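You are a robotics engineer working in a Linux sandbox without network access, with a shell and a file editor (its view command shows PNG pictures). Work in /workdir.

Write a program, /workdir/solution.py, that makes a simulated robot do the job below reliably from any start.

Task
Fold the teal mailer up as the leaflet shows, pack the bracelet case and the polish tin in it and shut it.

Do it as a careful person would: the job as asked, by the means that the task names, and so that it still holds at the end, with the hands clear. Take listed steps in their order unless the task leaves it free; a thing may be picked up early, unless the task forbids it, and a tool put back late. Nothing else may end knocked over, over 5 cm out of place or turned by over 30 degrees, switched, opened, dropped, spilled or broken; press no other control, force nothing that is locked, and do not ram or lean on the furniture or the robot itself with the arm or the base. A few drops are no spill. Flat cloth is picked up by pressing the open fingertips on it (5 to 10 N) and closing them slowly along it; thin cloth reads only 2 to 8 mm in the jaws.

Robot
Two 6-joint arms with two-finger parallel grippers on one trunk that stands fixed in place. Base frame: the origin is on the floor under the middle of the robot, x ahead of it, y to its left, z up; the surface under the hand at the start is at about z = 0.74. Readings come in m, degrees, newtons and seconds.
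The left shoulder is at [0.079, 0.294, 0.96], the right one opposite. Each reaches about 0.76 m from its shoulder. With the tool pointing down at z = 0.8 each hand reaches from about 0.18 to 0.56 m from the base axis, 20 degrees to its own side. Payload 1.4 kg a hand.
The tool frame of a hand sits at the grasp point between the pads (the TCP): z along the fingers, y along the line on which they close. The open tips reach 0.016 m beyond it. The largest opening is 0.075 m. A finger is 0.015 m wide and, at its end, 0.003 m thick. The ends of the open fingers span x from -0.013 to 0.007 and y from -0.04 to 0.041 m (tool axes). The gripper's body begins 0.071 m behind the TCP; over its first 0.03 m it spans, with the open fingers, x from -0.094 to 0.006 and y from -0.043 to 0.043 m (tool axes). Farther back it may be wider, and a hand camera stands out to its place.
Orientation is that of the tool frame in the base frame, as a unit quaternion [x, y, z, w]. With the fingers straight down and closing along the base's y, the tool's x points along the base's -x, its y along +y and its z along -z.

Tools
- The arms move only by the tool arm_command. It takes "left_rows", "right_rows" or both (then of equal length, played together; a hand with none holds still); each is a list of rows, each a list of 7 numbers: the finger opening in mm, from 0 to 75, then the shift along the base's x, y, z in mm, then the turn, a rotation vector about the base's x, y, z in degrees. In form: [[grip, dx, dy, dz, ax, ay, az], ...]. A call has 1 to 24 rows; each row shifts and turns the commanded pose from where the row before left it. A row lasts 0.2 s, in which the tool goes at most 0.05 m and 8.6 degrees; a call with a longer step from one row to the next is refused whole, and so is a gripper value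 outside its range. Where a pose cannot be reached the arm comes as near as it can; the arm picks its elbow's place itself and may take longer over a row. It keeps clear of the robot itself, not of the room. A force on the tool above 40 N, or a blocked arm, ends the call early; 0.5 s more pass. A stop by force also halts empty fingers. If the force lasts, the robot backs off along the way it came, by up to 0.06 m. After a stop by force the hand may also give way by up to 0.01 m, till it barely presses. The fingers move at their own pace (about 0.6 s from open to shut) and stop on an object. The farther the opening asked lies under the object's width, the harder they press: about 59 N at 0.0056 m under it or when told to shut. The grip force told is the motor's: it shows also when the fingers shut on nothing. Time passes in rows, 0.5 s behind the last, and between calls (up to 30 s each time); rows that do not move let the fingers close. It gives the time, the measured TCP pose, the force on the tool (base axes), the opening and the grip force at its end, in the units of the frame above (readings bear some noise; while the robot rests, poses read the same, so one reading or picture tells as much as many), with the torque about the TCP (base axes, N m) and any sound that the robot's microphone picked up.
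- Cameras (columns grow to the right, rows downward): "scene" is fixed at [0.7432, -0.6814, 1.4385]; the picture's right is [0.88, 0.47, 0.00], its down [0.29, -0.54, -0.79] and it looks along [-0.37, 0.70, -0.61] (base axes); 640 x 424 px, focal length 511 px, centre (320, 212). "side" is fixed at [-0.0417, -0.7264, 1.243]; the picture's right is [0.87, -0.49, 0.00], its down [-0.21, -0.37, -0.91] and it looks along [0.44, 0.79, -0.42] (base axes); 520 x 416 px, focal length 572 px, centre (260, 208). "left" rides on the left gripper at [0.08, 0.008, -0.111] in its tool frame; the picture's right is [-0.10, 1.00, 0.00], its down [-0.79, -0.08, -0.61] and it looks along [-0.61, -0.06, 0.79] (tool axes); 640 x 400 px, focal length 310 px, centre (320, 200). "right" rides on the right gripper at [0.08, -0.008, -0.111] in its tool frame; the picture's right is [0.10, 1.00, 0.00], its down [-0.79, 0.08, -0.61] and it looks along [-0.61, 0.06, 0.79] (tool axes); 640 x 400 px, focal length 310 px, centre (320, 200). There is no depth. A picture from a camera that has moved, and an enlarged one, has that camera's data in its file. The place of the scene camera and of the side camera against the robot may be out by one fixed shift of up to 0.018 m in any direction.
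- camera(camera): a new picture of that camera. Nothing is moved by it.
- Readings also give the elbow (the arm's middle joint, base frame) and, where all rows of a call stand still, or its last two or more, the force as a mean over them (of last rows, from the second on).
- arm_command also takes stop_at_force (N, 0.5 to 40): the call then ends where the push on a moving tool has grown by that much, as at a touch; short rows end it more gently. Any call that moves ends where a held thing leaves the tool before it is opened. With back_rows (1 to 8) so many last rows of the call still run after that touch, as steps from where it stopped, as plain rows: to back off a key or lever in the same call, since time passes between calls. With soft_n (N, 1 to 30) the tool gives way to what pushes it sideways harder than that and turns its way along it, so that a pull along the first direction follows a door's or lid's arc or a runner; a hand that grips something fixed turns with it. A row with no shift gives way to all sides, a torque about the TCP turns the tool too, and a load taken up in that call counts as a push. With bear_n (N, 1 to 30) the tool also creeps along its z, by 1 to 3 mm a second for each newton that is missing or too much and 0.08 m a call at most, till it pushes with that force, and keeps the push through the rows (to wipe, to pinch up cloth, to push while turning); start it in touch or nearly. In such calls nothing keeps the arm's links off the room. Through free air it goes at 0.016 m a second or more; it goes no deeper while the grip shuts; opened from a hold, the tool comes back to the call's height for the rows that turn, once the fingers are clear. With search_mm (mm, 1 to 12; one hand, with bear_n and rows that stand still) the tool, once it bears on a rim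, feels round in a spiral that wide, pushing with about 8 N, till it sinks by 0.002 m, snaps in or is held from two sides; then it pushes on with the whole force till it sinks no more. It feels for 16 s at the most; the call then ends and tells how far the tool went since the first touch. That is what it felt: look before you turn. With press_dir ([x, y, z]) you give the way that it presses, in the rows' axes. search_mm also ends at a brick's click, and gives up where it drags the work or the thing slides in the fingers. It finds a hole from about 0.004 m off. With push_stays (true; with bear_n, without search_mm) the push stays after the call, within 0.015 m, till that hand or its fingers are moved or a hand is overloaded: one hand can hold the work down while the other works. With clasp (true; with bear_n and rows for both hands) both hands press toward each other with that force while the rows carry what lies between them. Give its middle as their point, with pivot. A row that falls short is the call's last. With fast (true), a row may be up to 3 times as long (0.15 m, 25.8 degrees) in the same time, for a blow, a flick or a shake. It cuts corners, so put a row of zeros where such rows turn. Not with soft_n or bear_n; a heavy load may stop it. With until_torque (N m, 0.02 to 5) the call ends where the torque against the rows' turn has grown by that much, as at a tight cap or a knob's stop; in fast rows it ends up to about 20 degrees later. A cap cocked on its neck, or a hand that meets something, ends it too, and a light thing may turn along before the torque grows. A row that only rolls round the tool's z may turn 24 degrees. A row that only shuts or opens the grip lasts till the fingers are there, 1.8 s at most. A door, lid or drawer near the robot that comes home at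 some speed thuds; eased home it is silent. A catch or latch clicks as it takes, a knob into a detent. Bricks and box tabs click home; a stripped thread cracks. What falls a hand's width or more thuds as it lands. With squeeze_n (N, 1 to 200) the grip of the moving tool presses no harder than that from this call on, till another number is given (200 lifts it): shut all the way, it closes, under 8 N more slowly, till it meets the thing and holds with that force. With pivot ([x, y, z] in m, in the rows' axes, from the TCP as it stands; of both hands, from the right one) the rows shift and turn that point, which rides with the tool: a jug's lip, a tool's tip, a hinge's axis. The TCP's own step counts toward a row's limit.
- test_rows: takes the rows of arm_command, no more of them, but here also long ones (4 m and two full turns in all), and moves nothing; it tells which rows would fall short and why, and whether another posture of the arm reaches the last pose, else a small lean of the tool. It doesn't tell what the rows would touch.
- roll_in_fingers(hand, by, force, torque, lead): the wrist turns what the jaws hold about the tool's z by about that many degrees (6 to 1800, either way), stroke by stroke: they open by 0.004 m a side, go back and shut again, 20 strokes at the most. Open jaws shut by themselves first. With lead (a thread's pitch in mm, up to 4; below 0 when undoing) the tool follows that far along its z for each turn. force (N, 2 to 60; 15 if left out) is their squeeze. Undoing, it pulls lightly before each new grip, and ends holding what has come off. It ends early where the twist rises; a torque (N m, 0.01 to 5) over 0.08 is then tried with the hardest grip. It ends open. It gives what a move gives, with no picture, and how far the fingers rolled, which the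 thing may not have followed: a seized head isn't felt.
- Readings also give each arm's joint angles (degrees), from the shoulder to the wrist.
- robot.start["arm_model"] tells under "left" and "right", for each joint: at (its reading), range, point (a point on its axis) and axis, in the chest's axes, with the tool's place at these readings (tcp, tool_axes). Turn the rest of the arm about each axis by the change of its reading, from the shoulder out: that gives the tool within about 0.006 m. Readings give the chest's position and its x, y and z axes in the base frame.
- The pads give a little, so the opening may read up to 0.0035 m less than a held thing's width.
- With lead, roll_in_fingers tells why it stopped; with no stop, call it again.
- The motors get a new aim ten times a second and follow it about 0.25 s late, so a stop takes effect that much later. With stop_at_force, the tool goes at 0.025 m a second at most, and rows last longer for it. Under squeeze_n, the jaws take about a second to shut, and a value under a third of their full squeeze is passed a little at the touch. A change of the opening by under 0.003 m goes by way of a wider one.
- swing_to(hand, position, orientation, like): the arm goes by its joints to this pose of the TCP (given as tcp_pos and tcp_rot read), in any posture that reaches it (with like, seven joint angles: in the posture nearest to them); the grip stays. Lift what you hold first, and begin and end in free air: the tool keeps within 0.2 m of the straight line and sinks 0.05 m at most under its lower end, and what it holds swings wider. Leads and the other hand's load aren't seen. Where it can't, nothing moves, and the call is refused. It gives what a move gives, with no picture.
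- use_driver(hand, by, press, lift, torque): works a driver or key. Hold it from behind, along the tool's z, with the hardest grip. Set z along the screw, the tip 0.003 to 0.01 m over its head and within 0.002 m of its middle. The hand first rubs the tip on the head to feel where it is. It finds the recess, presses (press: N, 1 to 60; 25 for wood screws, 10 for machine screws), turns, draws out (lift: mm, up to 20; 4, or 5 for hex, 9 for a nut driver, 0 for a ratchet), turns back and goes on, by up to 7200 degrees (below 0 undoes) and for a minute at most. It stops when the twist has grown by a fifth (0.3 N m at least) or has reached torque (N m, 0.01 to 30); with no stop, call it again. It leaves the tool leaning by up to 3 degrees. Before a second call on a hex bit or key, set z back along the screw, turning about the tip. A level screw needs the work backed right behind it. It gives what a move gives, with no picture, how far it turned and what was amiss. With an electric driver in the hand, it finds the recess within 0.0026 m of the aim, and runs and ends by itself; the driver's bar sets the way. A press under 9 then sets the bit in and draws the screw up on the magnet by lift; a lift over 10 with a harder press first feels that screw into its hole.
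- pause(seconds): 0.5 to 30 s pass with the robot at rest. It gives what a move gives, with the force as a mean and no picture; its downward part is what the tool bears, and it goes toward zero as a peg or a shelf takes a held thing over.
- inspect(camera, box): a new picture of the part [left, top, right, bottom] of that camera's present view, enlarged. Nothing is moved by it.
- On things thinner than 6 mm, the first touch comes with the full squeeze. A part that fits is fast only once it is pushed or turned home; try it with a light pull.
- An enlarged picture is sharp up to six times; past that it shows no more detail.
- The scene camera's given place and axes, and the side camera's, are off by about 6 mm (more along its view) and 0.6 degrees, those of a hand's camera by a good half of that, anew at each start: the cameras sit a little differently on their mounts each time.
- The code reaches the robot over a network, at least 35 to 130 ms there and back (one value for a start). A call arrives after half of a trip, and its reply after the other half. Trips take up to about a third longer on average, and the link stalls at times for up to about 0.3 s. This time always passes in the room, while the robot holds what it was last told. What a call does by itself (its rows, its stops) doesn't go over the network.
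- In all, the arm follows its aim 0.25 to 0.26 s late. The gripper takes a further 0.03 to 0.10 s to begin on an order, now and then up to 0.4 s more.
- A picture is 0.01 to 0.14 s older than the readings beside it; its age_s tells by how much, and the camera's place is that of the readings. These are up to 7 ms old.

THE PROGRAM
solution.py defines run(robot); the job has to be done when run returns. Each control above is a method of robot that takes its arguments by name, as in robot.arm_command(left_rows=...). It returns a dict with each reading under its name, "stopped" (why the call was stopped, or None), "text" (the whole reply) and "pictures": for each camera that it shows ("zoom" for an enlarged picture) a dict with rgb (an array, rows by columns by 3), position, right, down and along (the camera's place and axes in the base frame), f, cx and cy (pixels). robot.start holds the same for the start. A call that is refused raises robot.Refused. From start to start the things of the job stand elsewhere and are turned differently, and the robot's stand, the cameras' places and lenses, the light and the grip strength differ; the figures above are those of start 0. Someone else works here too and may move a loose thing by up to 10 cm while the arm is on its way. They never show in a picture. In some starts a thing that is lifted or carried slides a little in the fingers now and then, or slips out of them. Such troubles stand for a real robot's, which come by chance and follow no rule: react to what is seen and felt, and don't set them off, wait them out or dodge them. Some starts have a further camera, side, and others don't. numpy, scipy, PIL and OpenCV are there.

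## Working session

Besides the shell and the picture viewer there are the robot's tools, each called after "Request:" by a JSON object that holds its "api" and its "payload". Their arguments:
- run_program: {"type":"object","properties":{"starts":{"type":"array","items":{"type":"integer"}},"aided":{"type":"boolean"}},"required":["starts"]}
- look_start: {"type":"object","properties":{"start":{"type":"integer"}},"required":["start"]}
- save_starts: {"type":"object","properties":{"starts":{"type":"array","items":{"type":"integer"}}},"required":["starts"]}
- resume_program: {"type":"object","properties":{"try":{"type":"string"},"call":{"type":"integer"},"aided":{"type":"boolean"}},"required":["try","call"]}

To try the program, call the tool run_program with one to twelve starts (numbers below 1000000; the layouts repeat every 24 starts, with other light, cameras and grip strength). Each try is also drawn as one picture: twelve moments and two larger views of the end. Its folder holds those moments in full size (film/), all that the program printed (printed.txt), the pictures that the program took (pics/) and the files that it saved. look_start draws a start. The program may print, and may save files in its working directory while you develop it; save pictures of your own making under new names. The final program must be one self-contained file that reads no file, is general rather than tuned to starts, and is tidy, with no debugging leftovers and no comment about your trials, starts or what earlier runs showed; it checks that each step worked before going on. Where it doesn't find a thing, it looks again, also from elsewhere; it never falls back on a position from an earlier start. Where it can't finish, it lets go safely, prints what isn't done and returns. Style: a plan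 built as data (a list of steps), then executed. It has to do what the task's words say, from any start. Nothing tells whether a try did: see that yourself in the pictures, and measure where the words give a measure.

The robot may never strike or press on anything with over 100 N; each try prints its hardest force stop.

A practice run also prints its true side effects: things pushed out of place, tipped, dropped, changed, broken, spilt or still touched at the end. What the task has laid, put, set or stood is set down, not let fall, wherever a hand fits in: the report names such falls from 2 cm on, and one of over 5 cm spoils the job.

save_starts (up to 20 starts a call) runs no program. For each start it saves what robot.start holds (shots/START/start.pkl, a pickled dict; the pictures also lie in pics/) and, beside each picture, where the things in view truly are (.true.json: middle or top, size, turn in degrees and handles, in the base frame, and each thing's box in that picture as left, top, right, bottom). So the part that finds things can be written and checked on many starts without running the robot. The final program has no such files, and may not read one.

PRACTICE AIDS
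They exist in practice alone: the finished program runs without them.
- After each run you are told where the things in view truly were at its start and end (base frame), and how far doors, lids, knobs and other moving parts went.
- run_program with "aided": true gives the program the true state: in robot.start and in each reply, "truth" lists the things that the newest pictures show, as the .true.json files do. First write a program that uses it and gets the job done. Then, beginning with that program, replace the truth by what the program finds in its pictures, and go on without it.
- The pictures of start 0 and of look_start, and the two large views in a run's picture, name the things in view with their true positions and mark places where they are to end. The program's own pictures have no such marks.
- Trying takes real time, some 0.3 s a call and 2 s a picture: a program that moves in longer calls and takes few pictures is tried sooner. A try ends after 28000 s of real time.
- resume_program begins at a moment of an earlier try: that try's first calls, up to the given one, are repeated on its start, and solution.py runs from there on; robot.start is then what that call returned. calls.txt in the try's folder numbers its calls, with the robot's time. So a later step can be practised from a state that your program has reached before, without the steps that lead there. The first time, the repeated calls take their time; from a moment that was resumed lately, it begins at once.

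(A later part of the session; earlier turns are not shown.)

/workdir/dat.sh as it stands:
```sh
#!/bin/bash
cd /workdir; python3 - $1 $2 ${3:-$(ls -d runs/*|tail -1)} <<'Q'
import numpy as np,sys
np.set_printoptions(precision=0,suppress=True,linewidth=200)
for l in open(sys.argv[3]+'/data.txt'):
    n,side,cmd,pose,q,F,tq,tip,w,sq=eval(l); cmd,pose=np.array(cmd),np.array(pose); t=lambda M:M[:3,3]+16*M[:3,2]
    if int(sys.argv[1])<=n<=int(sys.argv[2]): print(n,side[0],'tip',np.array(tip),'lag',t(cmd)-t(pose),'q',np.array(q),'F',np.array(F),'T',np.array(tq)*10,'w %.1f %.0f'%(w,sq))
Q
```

View /workdir/pics/m.png

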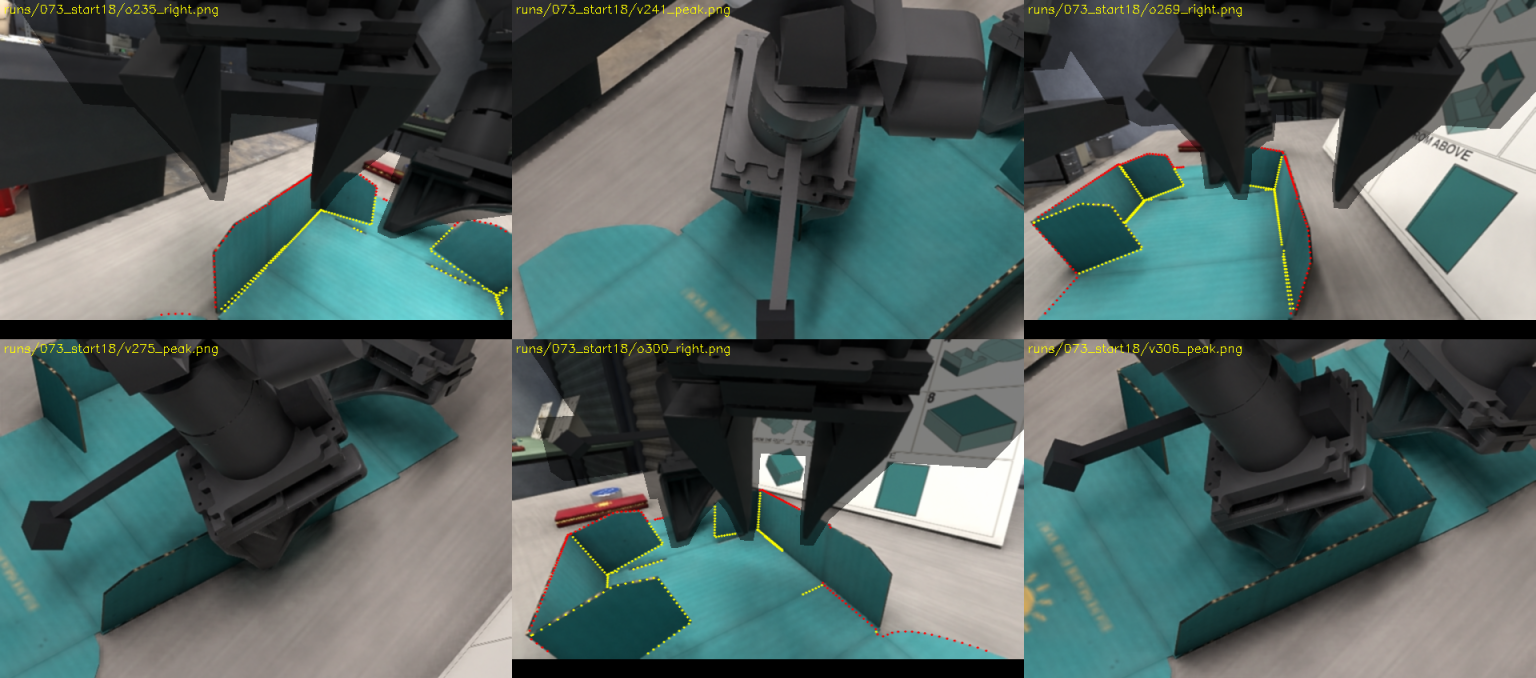

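```bash
cd /workdir; e=runs/073_start18; sed -n 28,46p $e/log.txt | cut -c1-150; ./dat.sh 80 90 $e | cut -c1-170; cat src/a_geom.py | sed -n 1,85p
```

```text
   thing pol 0.84 [382. 434.] err [2. 2. 0.] tilt 0
74 scene 0.94 B[-13. 339. 118.] err[ 0. -0. -4.]
saved 74 t 62.5
## 2 square the blank t=62
76 left 0.93 B[-13. 339. 118.] err[ 0. -0. -4.] d[ 1. -0. -1.] 0.6
78 right 0.93 B[-13. 339. 118.] err[ 0. -0. -4.] d[ 2.  2. -1.] 0.2
  [83] left hand out of reach, approached as far as the arm can: row 3 (row 3: the arm would meet the robot's body; short by 0.004 m and 0.0 degrees)
  [84] left hand out of reach, approached as far as the arm can: row 1 (row 1: the arm would meet the robot's body; short by 0.006 m and 1.0 degrees)
  [85] left hand out of reach, approached as far as the arm can: row 1 (row 1: the arm would meet the robot's body; short by 0.006 m and 1.0 degrees)
  [86] left hand out of reach, approached as far as the arm can: row 1 (row 1: the arm would meet the robot's body; short by 0.006 m and 1.0 degrees)
  [87] stopped in row 8 (right hand): the force on the tool passed its limit at 40 N (the readings are from after the stop); the commanded pose is now
!! trouble stopped in row 8 (right hand): the force on the tool passed its limit at 40 N (the readings are from after the stop); the commanded pose is
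95 scene 0.94 B[ -3. 344. 106.] err[ 0.  0. -4.]
96 side 0.92 B[ -3. 344. 106.] err[ 1.  0. -4.]
   shapes [186.2]
98 left 0.94 B[ -3. 344. 106.] err[ 0.  1. -4.] d[ 2. -0. -1.] 0.4
100 right 0.93 B[ -3. 344. 106.] err[ 1.  2. -3.] d[-1.  1. -1.] 0.3
112 scene 0.93 B[  0. 379.  53.] err[-0.  3. -5.]
saved 112 t 110.0
80 l tip [  -3. -104.    2.] lag [ -4.   2. -12.] q [ 16.  28. 124.  16.  89.  -5.] F [ 0. -0. 10.] T [-0.  1. -0.] w 0.0 44
80 r tip [ -2. 178.   7.] lag [ -4.  -3. -18.] q [ 44.  34. 114.  24.  91.   9.] F [ 1.  1. 13.] T [-1.  0.  0.] w 0.0 44
81 l tip [  -1. -102.    2.] lag [-43.   4. -15.] q [ 16.  24. 132.   7.  90.  -5.] F [4. 0. 8.] T [-0. -0. -0.] w 0.0 43
81 r tip [ -5. 178.   6.] lag [ 35.  -8. -15.] q [ 41.  38. 108.  30.  86.   6.] F [-7. -0. 11.] T [ 1.  1. -1.] w 0.0 44
82 l tip [ 18. -97.   3.] lag [-56.  12. -16.] q [ 18.  20. 140.   0.  90.  -3.] F [ 5. -0.  6.] T [ 0. -1. -0.] w 0.0 44
82 r tip [-36. 178.   7.] lag [ 31.  -5. -15.] q [ 38.  41. 103.  33.  87.   3.] F [-7.  1.  9.] T [ 0.  2. -0.] w 0.0 44
83 l tip [ 24. -98.   3.] lag [-62.  17. -15.] q [ 18.  18. 143.  -2.  90.  -3.] F [ 5. -2.  6.] T [ 1. -0.  1.] w 0.0 44
83 r tip [-36. 178.   7.] lag [ 27.  -3. -15.] q [ 38.  41. 103.  33.  87.   3.] F [-4. -0. 11.] T [0. 1. 0.] w 0.0 44
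84 l tip [ 24. -98.   3.] lag [-62.  17. -16.] q [ 18.  18. 143.  -2.  90.  -3.] F [ 4. -2.  7.] T [ 0. -1.  0.] w 0.0 44
84 r tip [-37. 178.   7.] lag [ 26.  -3. -15.] q [ 38.  40. 103.  33.  87.   3.] F [-5.  1. 14.] T [0. 1. 0.] w 0.0 43
85 l tip [ 24. -98.   3.] lag [-62.  17. -16.] q [ 18.  18. 143.  -2.  90.  -3.] F [ 4. -2.  6.] T [ 0. -0.  0.] w 0.0 44
85 r tip [-37. 178.   6.] lag [ 26.  -3. -15.] q [ 38.  41. 103.  33.  87.   3.] F [-7.  0. 15.] T [ 1.  1. -0.] w 0.0 44
86 l tip [ 24. -98.   3.] lag [-62.  17. -15.] q [ 18.  18. 143.  -2.  90.  -3.] F [ 5. -2.  7.] T [ 0. -1.  0.] w 0.0 44
86 r tip [-37. 177.   6.] lag [ 26.  -3. -14.] q [ 38.  41. 103.  33.  88.   3.] F [-6.  3. 18.] T [-0.  2. -1.] w 0.0 44
87 l tip [ 21. -92.   3.] lag [ 49. -82.  -8.] q [ 21.  29. 124.  22.  94.  -1.] F [ 1. -1. -1.] T [ 1.  0. -0.] w 0.0 44
87 r tip [-46. 183.   8.] lag [ 48. -89. -19.] q [ 34.  38. 108.  26.  80.  -1.] F [-3. -2.  1.] T [ 0.  1. -0.] w 0.0 0
88 l tip [ 21. -93.   3.] lag [-1. -1. -0.] q [ 21.  28. 124.  22.  94.  -1.] F [1. 1. 2.] T [ 1. -0.  0.] w 12.1 0
89 l tip [ 29. -89.  59.] lag [ 3. -0.  3.] q [ 21.  18. 123.  33.  94.   0.] F [-0.  0. -2.] T [ 0. -1.  0.] w 12.2 0
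90 l tip [ 32. -86. 166.] lag [3. 2. 4.] q [ 21.   8. 109.  58.  93.   1.] F [ 2. -1. -2.] T [ 0. -0.  0.] w 12.2 0
"""Fold the teal mailer, pack the bracelet case and the polish tin, and shut it.

Lengths are in mm and angles in degrees. The mailer's own frame lies in the middle of its floor:
N points to the side nearer the robot, V towards the lid and Z up.
"""
import cv2
import numpy as np
from scipy.optimize import least_squares
from scipy.spatial.transform import Rotation

N, V, Z = np.eye(3)
TABLE = 740.0
HALF_CARD = 0.8
TIP = np.array([0.0, 0.0, 16.0])


# ---------------------------------------------------------------- geometry

def sind(a):
    return np.sin(np.radians(a))


def cosd(a):
    return np.cos(np.radians(a))


def unit(v):
    v = np.asarray(v, float)
    return v / (np.linalg.norm(v, axis=-1, keepdims=True) + 1e-12)


def rot(vector):
    return cv2.Rodrigues(np.radians(np.asarray(vector, float)))[0]


def rotvec(R):
    return np.degrees(Rotation.from_matrix(R).as_rotvec())


def frame(R=np.eye(3), p=(0, 0, 0)):
    M = np.eye(4)
    M[:3, :3], M[:3, 3] = R, p
    return M


def inv(M):
    return frame(M[:3, :3].T, -M[:3, :3].T @ M[:3, 3])


def apply(M, points):
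    return np.asarray(points, float) @ M[:3, :3].T + M[:3, 3]


def about(centre, vector, shift=0):
    """The motion that turns by a rotation vector about a point and then shifts."""
    R, centre = rot(vector), np.asarray(centre, float)
    return frame(R, centre - R @ centre + shift)


def steps(first, last, size):
    return np.linspace(first, last, int(abs(last - first) / size) + 2)


def gap(points, point):
    """Level distance from the convex hull of some points to another; below zero inside."""
    return -cv2.pointPolygonTest(cv2.convexHull(np.float32(points[:, :2])), (float(point[0]), float(point[1])), True)


def hand(at, bulk, along=-Z, side=None, opening=0):
    """Tool pose with the fingertips at a point, pointing along a direction, the wrist's bulk towards another.

    With a side, it is the pad of the finger on that side that lies at the point.
    """
    z = unit(along)
    x = unit(np.dot(bulk, z) * z - bulk)
    R = np.array([x, np.cross(z, x), z]).T
    pad = 0 if side is None else np.sign(R[:, 1] @ side) * opening / 2
    return frame(R, np.asarray(at, float) - R @ (TIP + [0, pad, 0]))


def lean(towards, angle):
    """Direction of fingers that point down and, by an angle, towards a level direction."""
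    return np.asarray(towards) * sind(angle) - Z * cosd(angle)
```

```bash
cd /workdir; sed -n 1,75p src/c_card.py; grep -h "out of reach" runs/07[0-3]*/log.txt | sed 's/[0-9][0-9.]*/#/g' | sort | uniq -c | sort -rn | head -12 | cut -c1-260
```

```text
# ---------------------------------------------------------------- pictures and the mailer's shape

def sample(image, pixels):
    flat = pixels.reshape(-1, 2).astype(np.float32)
    grid = np.r_[flat, np.zeros((-len(flat) % 1000 or 1000, 2), np.float32)].reshape(-1, 1000, 2)
    values = cv2.remap(image, grid[..., 0], grid[..., 1], cv2.INTER_LINEAR, borderValue=0)
    return values.reshape(-1, *image.shape[2:])[:len(flat)].reshape(pixels.shape[:-1] + image.shape[2:])


def level_grid(corner, cell, shape, z):
    x, y = np.mgrid[:shape[0], :shape[1]] * cell
    return np.dstack([corner[0] + x, corner[1] + y, np.full(shape, float(z))])


class View:
    def __init__(self, picture):
        U, _, W = np.linalg.svd(np.array([picture['right'], picture['down'], picture['along']], float).T)
        self.pose = self.given = frame(U @ W, np.array(picture['position']) * 1000)
        self.focal, self.centre = picture['f'], np.array([picture['cx'], picture['cy']]) - 0.5
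        self.rgb = cv2.GaussianBlur(picture['rgb'].astype(np.float32), (0, 0), 0.7)
        self.size = np.array(self.rgb.shape[1::-1])
        red, green, blue = self.rgb.transpose(2, 0, 1)
        self.teal = (np.minimum(green, 1.1 * blue) - red) / (green + 25)

    def project(self, points):
        local = apply(inv(self.pose), points)
        return self.centre + self.focal * local[..., :2] / np.maximum(local[..., 2:], 1)

    def depth(self, points):
        return apply(inv(self.pose), points)[..., 2]

    def rays(self, pixels):
        pixels = np.asarray(pixels, float)
        local = np.concatenate([(pixels - self.centre) / self.focal, np.ones(pixels.shape[:-1] + (1,))], -1)
        return local @ self.pose[:3, :3].T

    def on_level(self, pixels, z):
        rays = self.rays(pixels)
        return self.pose[:3, 3] + rays * (z - self.pose[2, 3]) / np.minimum(rays[..., 2:], -1e-6)

    def hide(self, hulls):
        """Mark the pixels that convex clouds of points may cover."""
        self.hidden = np.zeros(self.teal.shape, np.uint8)
        for points in hulls:
            points = points[self.depth(points) > 15]
            if len(points) > 2:
                cv2.fillConvexPoly(self.hidden, cv2.convexHull(np.int32(self.project(points).clip(-9999, 9999))), 1)
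        self.hidden = cv2.dilate(self.hidden, np.ones((7, 7), np.uint8)).astype(np.float32)

    def evidence(self, pixels, normals, outer, offsets):
        """How much it looks like the rim of a teal panel at each offset along each normal (0 to 1)."""
        if not hasattr(self, 'tensor'):
            logs = np.log(self.rgb + 12)
            gx, gy = (cv2.Sobel(logs, cv2.CV_32F, *d, scale=1 / 8) for d in ((1, 0), (0, 1)))
            self.tensor = cv2.GaussianBlur(np.dstack([(gx * gx).mean(2), (gx * gy).mean(2), (gy * gy).mean(2)]), (0, 0), 0.8)
        line, step = pixels[:, None] + offsets[:, None] * normals[:, None], normals[:, None]
        xx, xy, yy = sample(self.tensor, line).transpose(2, 0, 1)
        nx, ny = normals.T[..., None]
        across = np.maximum(xx * nx * nx + 2 * xy * nx * ny + yy * ny * ny, 0)
        strength = np.sqrt(across) * (across / (xx + yy + 1e-6)) ** 3
        inside = np.clip((sample(self.teal, line - 3.5 * step) - 0.1) / 0.08, 0, 1)
        outside = np.clip((0.18 - sample(self.teal, line + 4 * step)) / 0.08, 0, 1)
        peaks = strength * (strength >= cv2.dilate(strength, np.ones((1, 3), np.uint8)))
        return np.clip((peaks - 0.012) / 0.03, 0, 1) * inside * np.where(outer[:, None], outside, 0.8)

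    def rim(self, pixels, normals):
        """Offsets along the normals at which the colour from inside has half given way."""
        offsets = np.arange(-4, 3.1, 0.25)
        colours = np.log(sample(self.rgb, pixels[:, None] + offsets[:, None] * normals[:, None]) + 12)
        change = np.linalg.norm(colours - colours[:, :3].mean(1, keepdims=True), axis=2)
        return offsets[(change > 0.5 * change.max(1, keepdims=True)).argmax(1)] - 0.125


def panels():
    """Name: (parent, point on the hinge, its axis, outline), all in the flat blank."""
     75   [#] left hand out of reach, approached as far as the arm can: row # (row #: joint # at its end (# is at the shoulder); short by # m and # degrees)
     33   [#] right hand out of reach, approached as far as the arm can: row # (row #: joint # at its end (# is at the shoulder); short by # m and # degrees)
     30   [#] left hand out of reach, approached as far as the arm can: row # (row #: the arm can't take that pose from this posture; short by # m and # degrees)
     24   [#] left hand out of reach, approached as far as the arm can: row # (row #: the arm would meet the robot's body; short by # m and # degrees)
     12   [#] right hand out of reach, approached as far as the arm can: row # (row #: the arm can't take that pose from this posture; short by # m and # degrees)
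      8   [#] right hand out of reach, approached as far as the arm can: row # (row #: the arm would meet the robot's body; short by # m and # degrees)
```

```bash
cd /workdir; cat dev/mock.py; cat dev/m5.py | head -40
```

```text
import pickle,glob,os,sys
for f in sorted(glob.glob('/workdir/src/[a-g]_*.py')): exec(open(f).read())
np.set_printoptions(precision=0,suppress=True,linewidth=200); log=lambda *a:0
START=pickle.load(open('/workdir/shots/0/start.pkl','rb'))
LO,HI=Arm.EASY_RANGE
class Mock:
    start=START
def mock(x,y,yaw=0,**ang):
    j=Job(Mock()); j.state.expect('place',[yaw,x,y],1); j.worst=(99,''); j.edge=x-90; j.trace=[]
    for k,v in ang.items(): j.state.expect(k.replace('_',' '),v,1)
    j.peek_thing=j.peek_scan=j.look=j.survey=j.peek=j.wait=j.settle=j.measure=j.sight=j.check_hold=lambda *a,**k:1
    j.slid=lambda *a:np.zeros(3)
    def follow(ways,**k):
        for arm,pts in ways.items():
            for pose,g in pts[::max(1,len(pts)//4)]+pts[-1:]:
                q,ok=arm.solve(pose,arm.joints); m=np.minimum(q-LO,HI-q); tip=apply(pose,TIP)
                w=(m.min(),'%s%d'%(arm.name[0],m.argmin()+1)) if ok else (-99,arm.name[0]+'X')
                if pose[0,3]<235 and abs(tip[1])<200: w=min(w,((pose[0,3]-235)/3,arm.name[0]+'b'))
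                j.trace.append((arm.name[0],apply(j.local(pose),TIP),j.local(pose)[:3,2]*100,round(g),round(w[0]),w[1]))
                j.worst=min(j.worst,w); arm.command=arm.pose=pose; arm.grip=g; arm.width=max(g,1.5)
                if ok: arm.joints=q
    j.link.follow=follow
    return j
def table(name,fn,xs=(370,390,410,430,450),ys=range(-120,161,40),**ang):
    print(name,'y=',list(ys))
    for x in xs:
        row=[]
        for y in ys:
            j=mock(x,y,**ang); fn(j); row.append('%4d%-3s'%(j.worst[0],j.worst[1] if j.worst[0]<4 else ''))
        print('  ',x,*row)
exec(open('/workdir/dev/mock.py').read())
for a in (0,15,25):
    Folder.ASLANT=a
    table('curl %d'%a,lambda j:j.curl(j.front),xs=(370,400,430,470),ys=range(-20,101,40),front_wall=49)
table('raise',lambda j:j.raise_front(j.front),xs=(370,400,430,470),ys=range(-20,101,40),front_wall=20)
table('roll',lambda j:j.roll_in(j.front,j.back),xs=(370,400,430,470),ys=range(-20,101,40),front_wall=47,wall_top=40)
for n in Job.LID_PANELS: table(n,lambda j:j.fold_lid_panel(n,166 if 'wing' in n else 110),xs=(390,410,430,450),ys=range(80,161,40),back_wall=17)
table('close',lambda j:j.tuck(j.front,j.back,j.lower_lid(j.back,j.front),-55),xs=(390,410,430,450),ys=range(80,161,40),back_wall=32,lid=10,flap=63)
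```

```bash
cd /workdir; sed -n 75,110p src/c_card.py; grep -n "def find_lens" -A22 src/d_track.py | head -5; grep -n "def command" -A26 src/d_track.py; ./dat.sh 408 420 runs/073_start2 | cut -c1-150; grep -E "\[41[2-9]\]" runs/073_start2/log.txt | cut -c1-200
```

```text
    """Name: (parent, point on the hinge, its axis, outline), all in the flat blank."""
    def across(half):
        return half + [(-n, v) for n, v in half[::-1]]
    table = {
        'floor': (None, None, None, across([(86, -64.5), (86, 64.5)])),
        'front wall': ('floor', -64.5 * V, -N, across([(85, -121.7), (85, -64.5)])),
        'wall top': ('front wall', -121.7 * V, -N, across([(83.5, -126.4), (83.5, -121.7)])),
        'inner wall': ('wall top', -126.4 * V, -N, across([(81.5, -182.6), (83.4, -126.4)])),
        'back wall': ('floor', 64.5 * V, N, across([(85, 64.5), (85, 121.4)])),
        'lid': ('back wall', 121.4 * V, N, across([(82.3, 121.4), (82.3, 243.5)])),
        'flap': ('lid', 243.5 * V, N, across([(79, 243.5), (67.5, 292.5)]))}
    side = np.array([(86, -62.2), (143, -62.2), (143, 62.2), (86, 62.2)])
    ear = np.array([(87.6, 62.2), (141.6, 62.2), (141.6, 103), (131.7, 121.9), (87.6, 121.9)])
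    wing = np.array([(82.3, 125.8), (93.5, 128.4), (102, 133.6), (110.7, 141.8), (118.4, 152.4), (126.8, 166.1),
                     (134, 182), (134, 218.4), (82.3, 238.9)])
    for which, s in (('near', 1), ('far', -1)):
        table[which + ' side'] = ('floor', 86 * s * N, -s * V, side * [s, 1])
        table[which + ' front ear'] = (which + ' side', -62.2 * V, -N, ear * [s, -1])
        table[which + ' back ear'] = (which + ' side', 62.2 * V, N, ear * [s, 1])
        table[which + ' wing'] = ('lid', 82.3 * s * N, -s * V, wing * [s, 1])
    return table


PANELS = panels()
CREASES = list(PANELS)[1:]


class Card:
    """Points along the rims of the panels and of the slots, and which of them a camera can see."""

    def __init__(self):
        self.borders, lines = [], []
        for index, (_, _, _, outline) in enumerate(PANELS.values()):
            outline, border = np.array(outline, float), []
            for a, b in zip(outline, np.roll(outline, -1, 0)):
                normal = unit([b[1] - a[1], a[0] - b[0]])
187:    def find_lens(self, arm):
188-        """Shift a hand's camera on its mount so that it sees the open fingertips where they are."""
189-        view = self.link.picture(arm.name, (200, 115, 440, 215))
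190-        view.pose = mount = inv(arm.pose) @ view.pose
191-        tips, seen = [np.array([5.5, s * (arm.width / 2 + 1.3), 15.6]) for s in (-1, 1)], []
52:    def command(self, arm, goal, force=None, contact=TIP):
53-        """The pose to command so that the tool truly gets to a goal, bearing a force at a point of its own."""
54-        goal = inv(self.slack(arm)) @ goal
55-        joints, _ = arm.solve(goal, arm.joints + self[arm.name])
56-        true, axes, points = arm.chain(joints)
57-        if force is not None:
58-            give = np.cross(axes, apply(true, contact) - points) @ force / 1000 / arm.STIFFNESS
59-            for i in (5, 4, 3):
60-                goal = about(points[i], -np.degrees(give[i]) * axes[i]) @ goal
61-            goal = frame(p=-give[:3] @ np.cross(axes[:3], points[3] - points[:3]) - 0.3 * force) @ goal
62-        return arm.chain(joints - self[arm.name])[0] @ inv(true) @ goal
63-
64-    def aim_view(self, view, camera):
65-        """Put a picture's camera where it is believed to be; list the state's screws that move it."""
66-        if camera not in self.link.arms:
67-            centre, values = view.given[:3, 3], self[camera]
68-            view.pose = about(centre, values[:3], values[3:]) @ view.given
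69-            return self.free_screws(camera, centre)
70-        arm = self.link.arms[camera]
71-        view.pose = self.tool(arm) @ frame(p=arm.lens_shift) @ inv(arm.pose) @ view.given
72-        _, axes, points = arm.chain(arm.joints + self[camera])
73-        return list(zip(self.at[camera], axes, points)) + self.free_screws(camera + ' slack', self.pivot[camera])
74-
75-    def free_screws(self, name, centre):
76-        return list(zip(self.at[name], [*np.eye(3)] * 2, [centre] * 3 + [None] * 3))
77-
78-    def robot_hulls(self, camera):
408 l tip [ 85. -10.  30.] lag [-2. -0. -2.] q [ 43.  28. 120.  11.  69. -43.] F [1. 1. 2.] T [1. 1. 0.] w 40.0 0
409 l tip [ 87. -10.  29.] lag [-2. -0. -3.] q [ 43.  28. 121.  10.  69. -43.] F [0. 0. 0.] T [-0.  0.  0.] w 40.0 0
410 l tip [ 89. -11.  26.] lag [ 0. -1. -0.] q [ 43.  28. 122.  10.  69. -43.] F [ 1.  0. -0.] T [-1. -0. -0.] w 1.2 58
411 l tip [ 89. -11.  26.] lag [ 0. -1. -0.] q [ 43.  28. 122.  10.  69. -43.] F [ 0. -0.  0.] T [-0. -0.  0.] w 1.2 36
412 l tip [84. 31. 77.] lag [-1. -7. -2.] q [ 57.  66.  41.  87.  96. -32.] F [-0.  2.  2.] T [-1.  0. -0.] w 1.3 36
413 l tip [84. 32. 76.] lag [-2. -7. -1.] q [ 58.  67.  40.  87.  96. -32.] F [-2.  3.  1.] T [-1. -0.  0.] w 1.3 36
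414 l tip [84. 31. 75.] lag [-2. -7. -0.] q [ 58.  67.  40.  87.  96. -32.] F [ 4. -5.  3.] T [-1.  1.  0.] w 1.3 36
415 l tip [84. 31. 75.] lag [-1. -7.  0.] q [ 58.  68.  39.  88.  96. -32.] F [-2.  4.  1.] T [-2. -0.  0.] w 1.3 36
416 l tip [86. 32. 74.] lag [ 0. -6.  1.] q [ 58.  68.  39.  88.  96. -31.] F [-1.  4.  2.] T [-1. -0.  0.] w 1.3 36
419 l tip [86. 32. 75.] lag [ -4.  40. -48.] q [ 58.  67.  40.  88.  96. -31.] F [ 3. -2.  2.] T [-2.  0.  0.] w 1.3 36
420 l tip [83. -6. 26.] lag [-3.  4.  2.] q [ 43.  29. 119.  11.  68. -44.] F [ 4. -4.  3.] T [ 4. -0.  0.] w 1.3 36
  [412] left hand out of reach, approached as far as the arm can: row 11 (row 11: joint 4 at its end (1 is at the shoulder); short by 0.009 m and 5.0 degrees)
  [413] left hand out of reach, approached as far as the arm can: row 1 (row 1: joint 4 at its end (1 is at the shoulder); short by 0.009 m and 6.0 degrees)
  [414] left hand out of reach, approached as far as the arm can: row 1 (row 1: joint 4 at its end (1 is at the shoulder); short by 0.009 m and 5.0 degrees)
  [415] left hand out of reach, approached as far as the arm can: row 1 (row 1: joint 4 at its end (1 is at the shoulder); short by 0.009 m and 5.0 degrees)
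  [416] left hand out of reach, approached as far as the arm can: row 2 (row 2: joint 4 at its end (1 is at the shoulder); short by 0.004 m and 0.0 degrees)
  [419] left hand out of reach, approached as far as the arm can: row 1 (row 1: joint 4 at its end (1 is at the shoulder); short by 0.003 m and 5.0 degrees)
```

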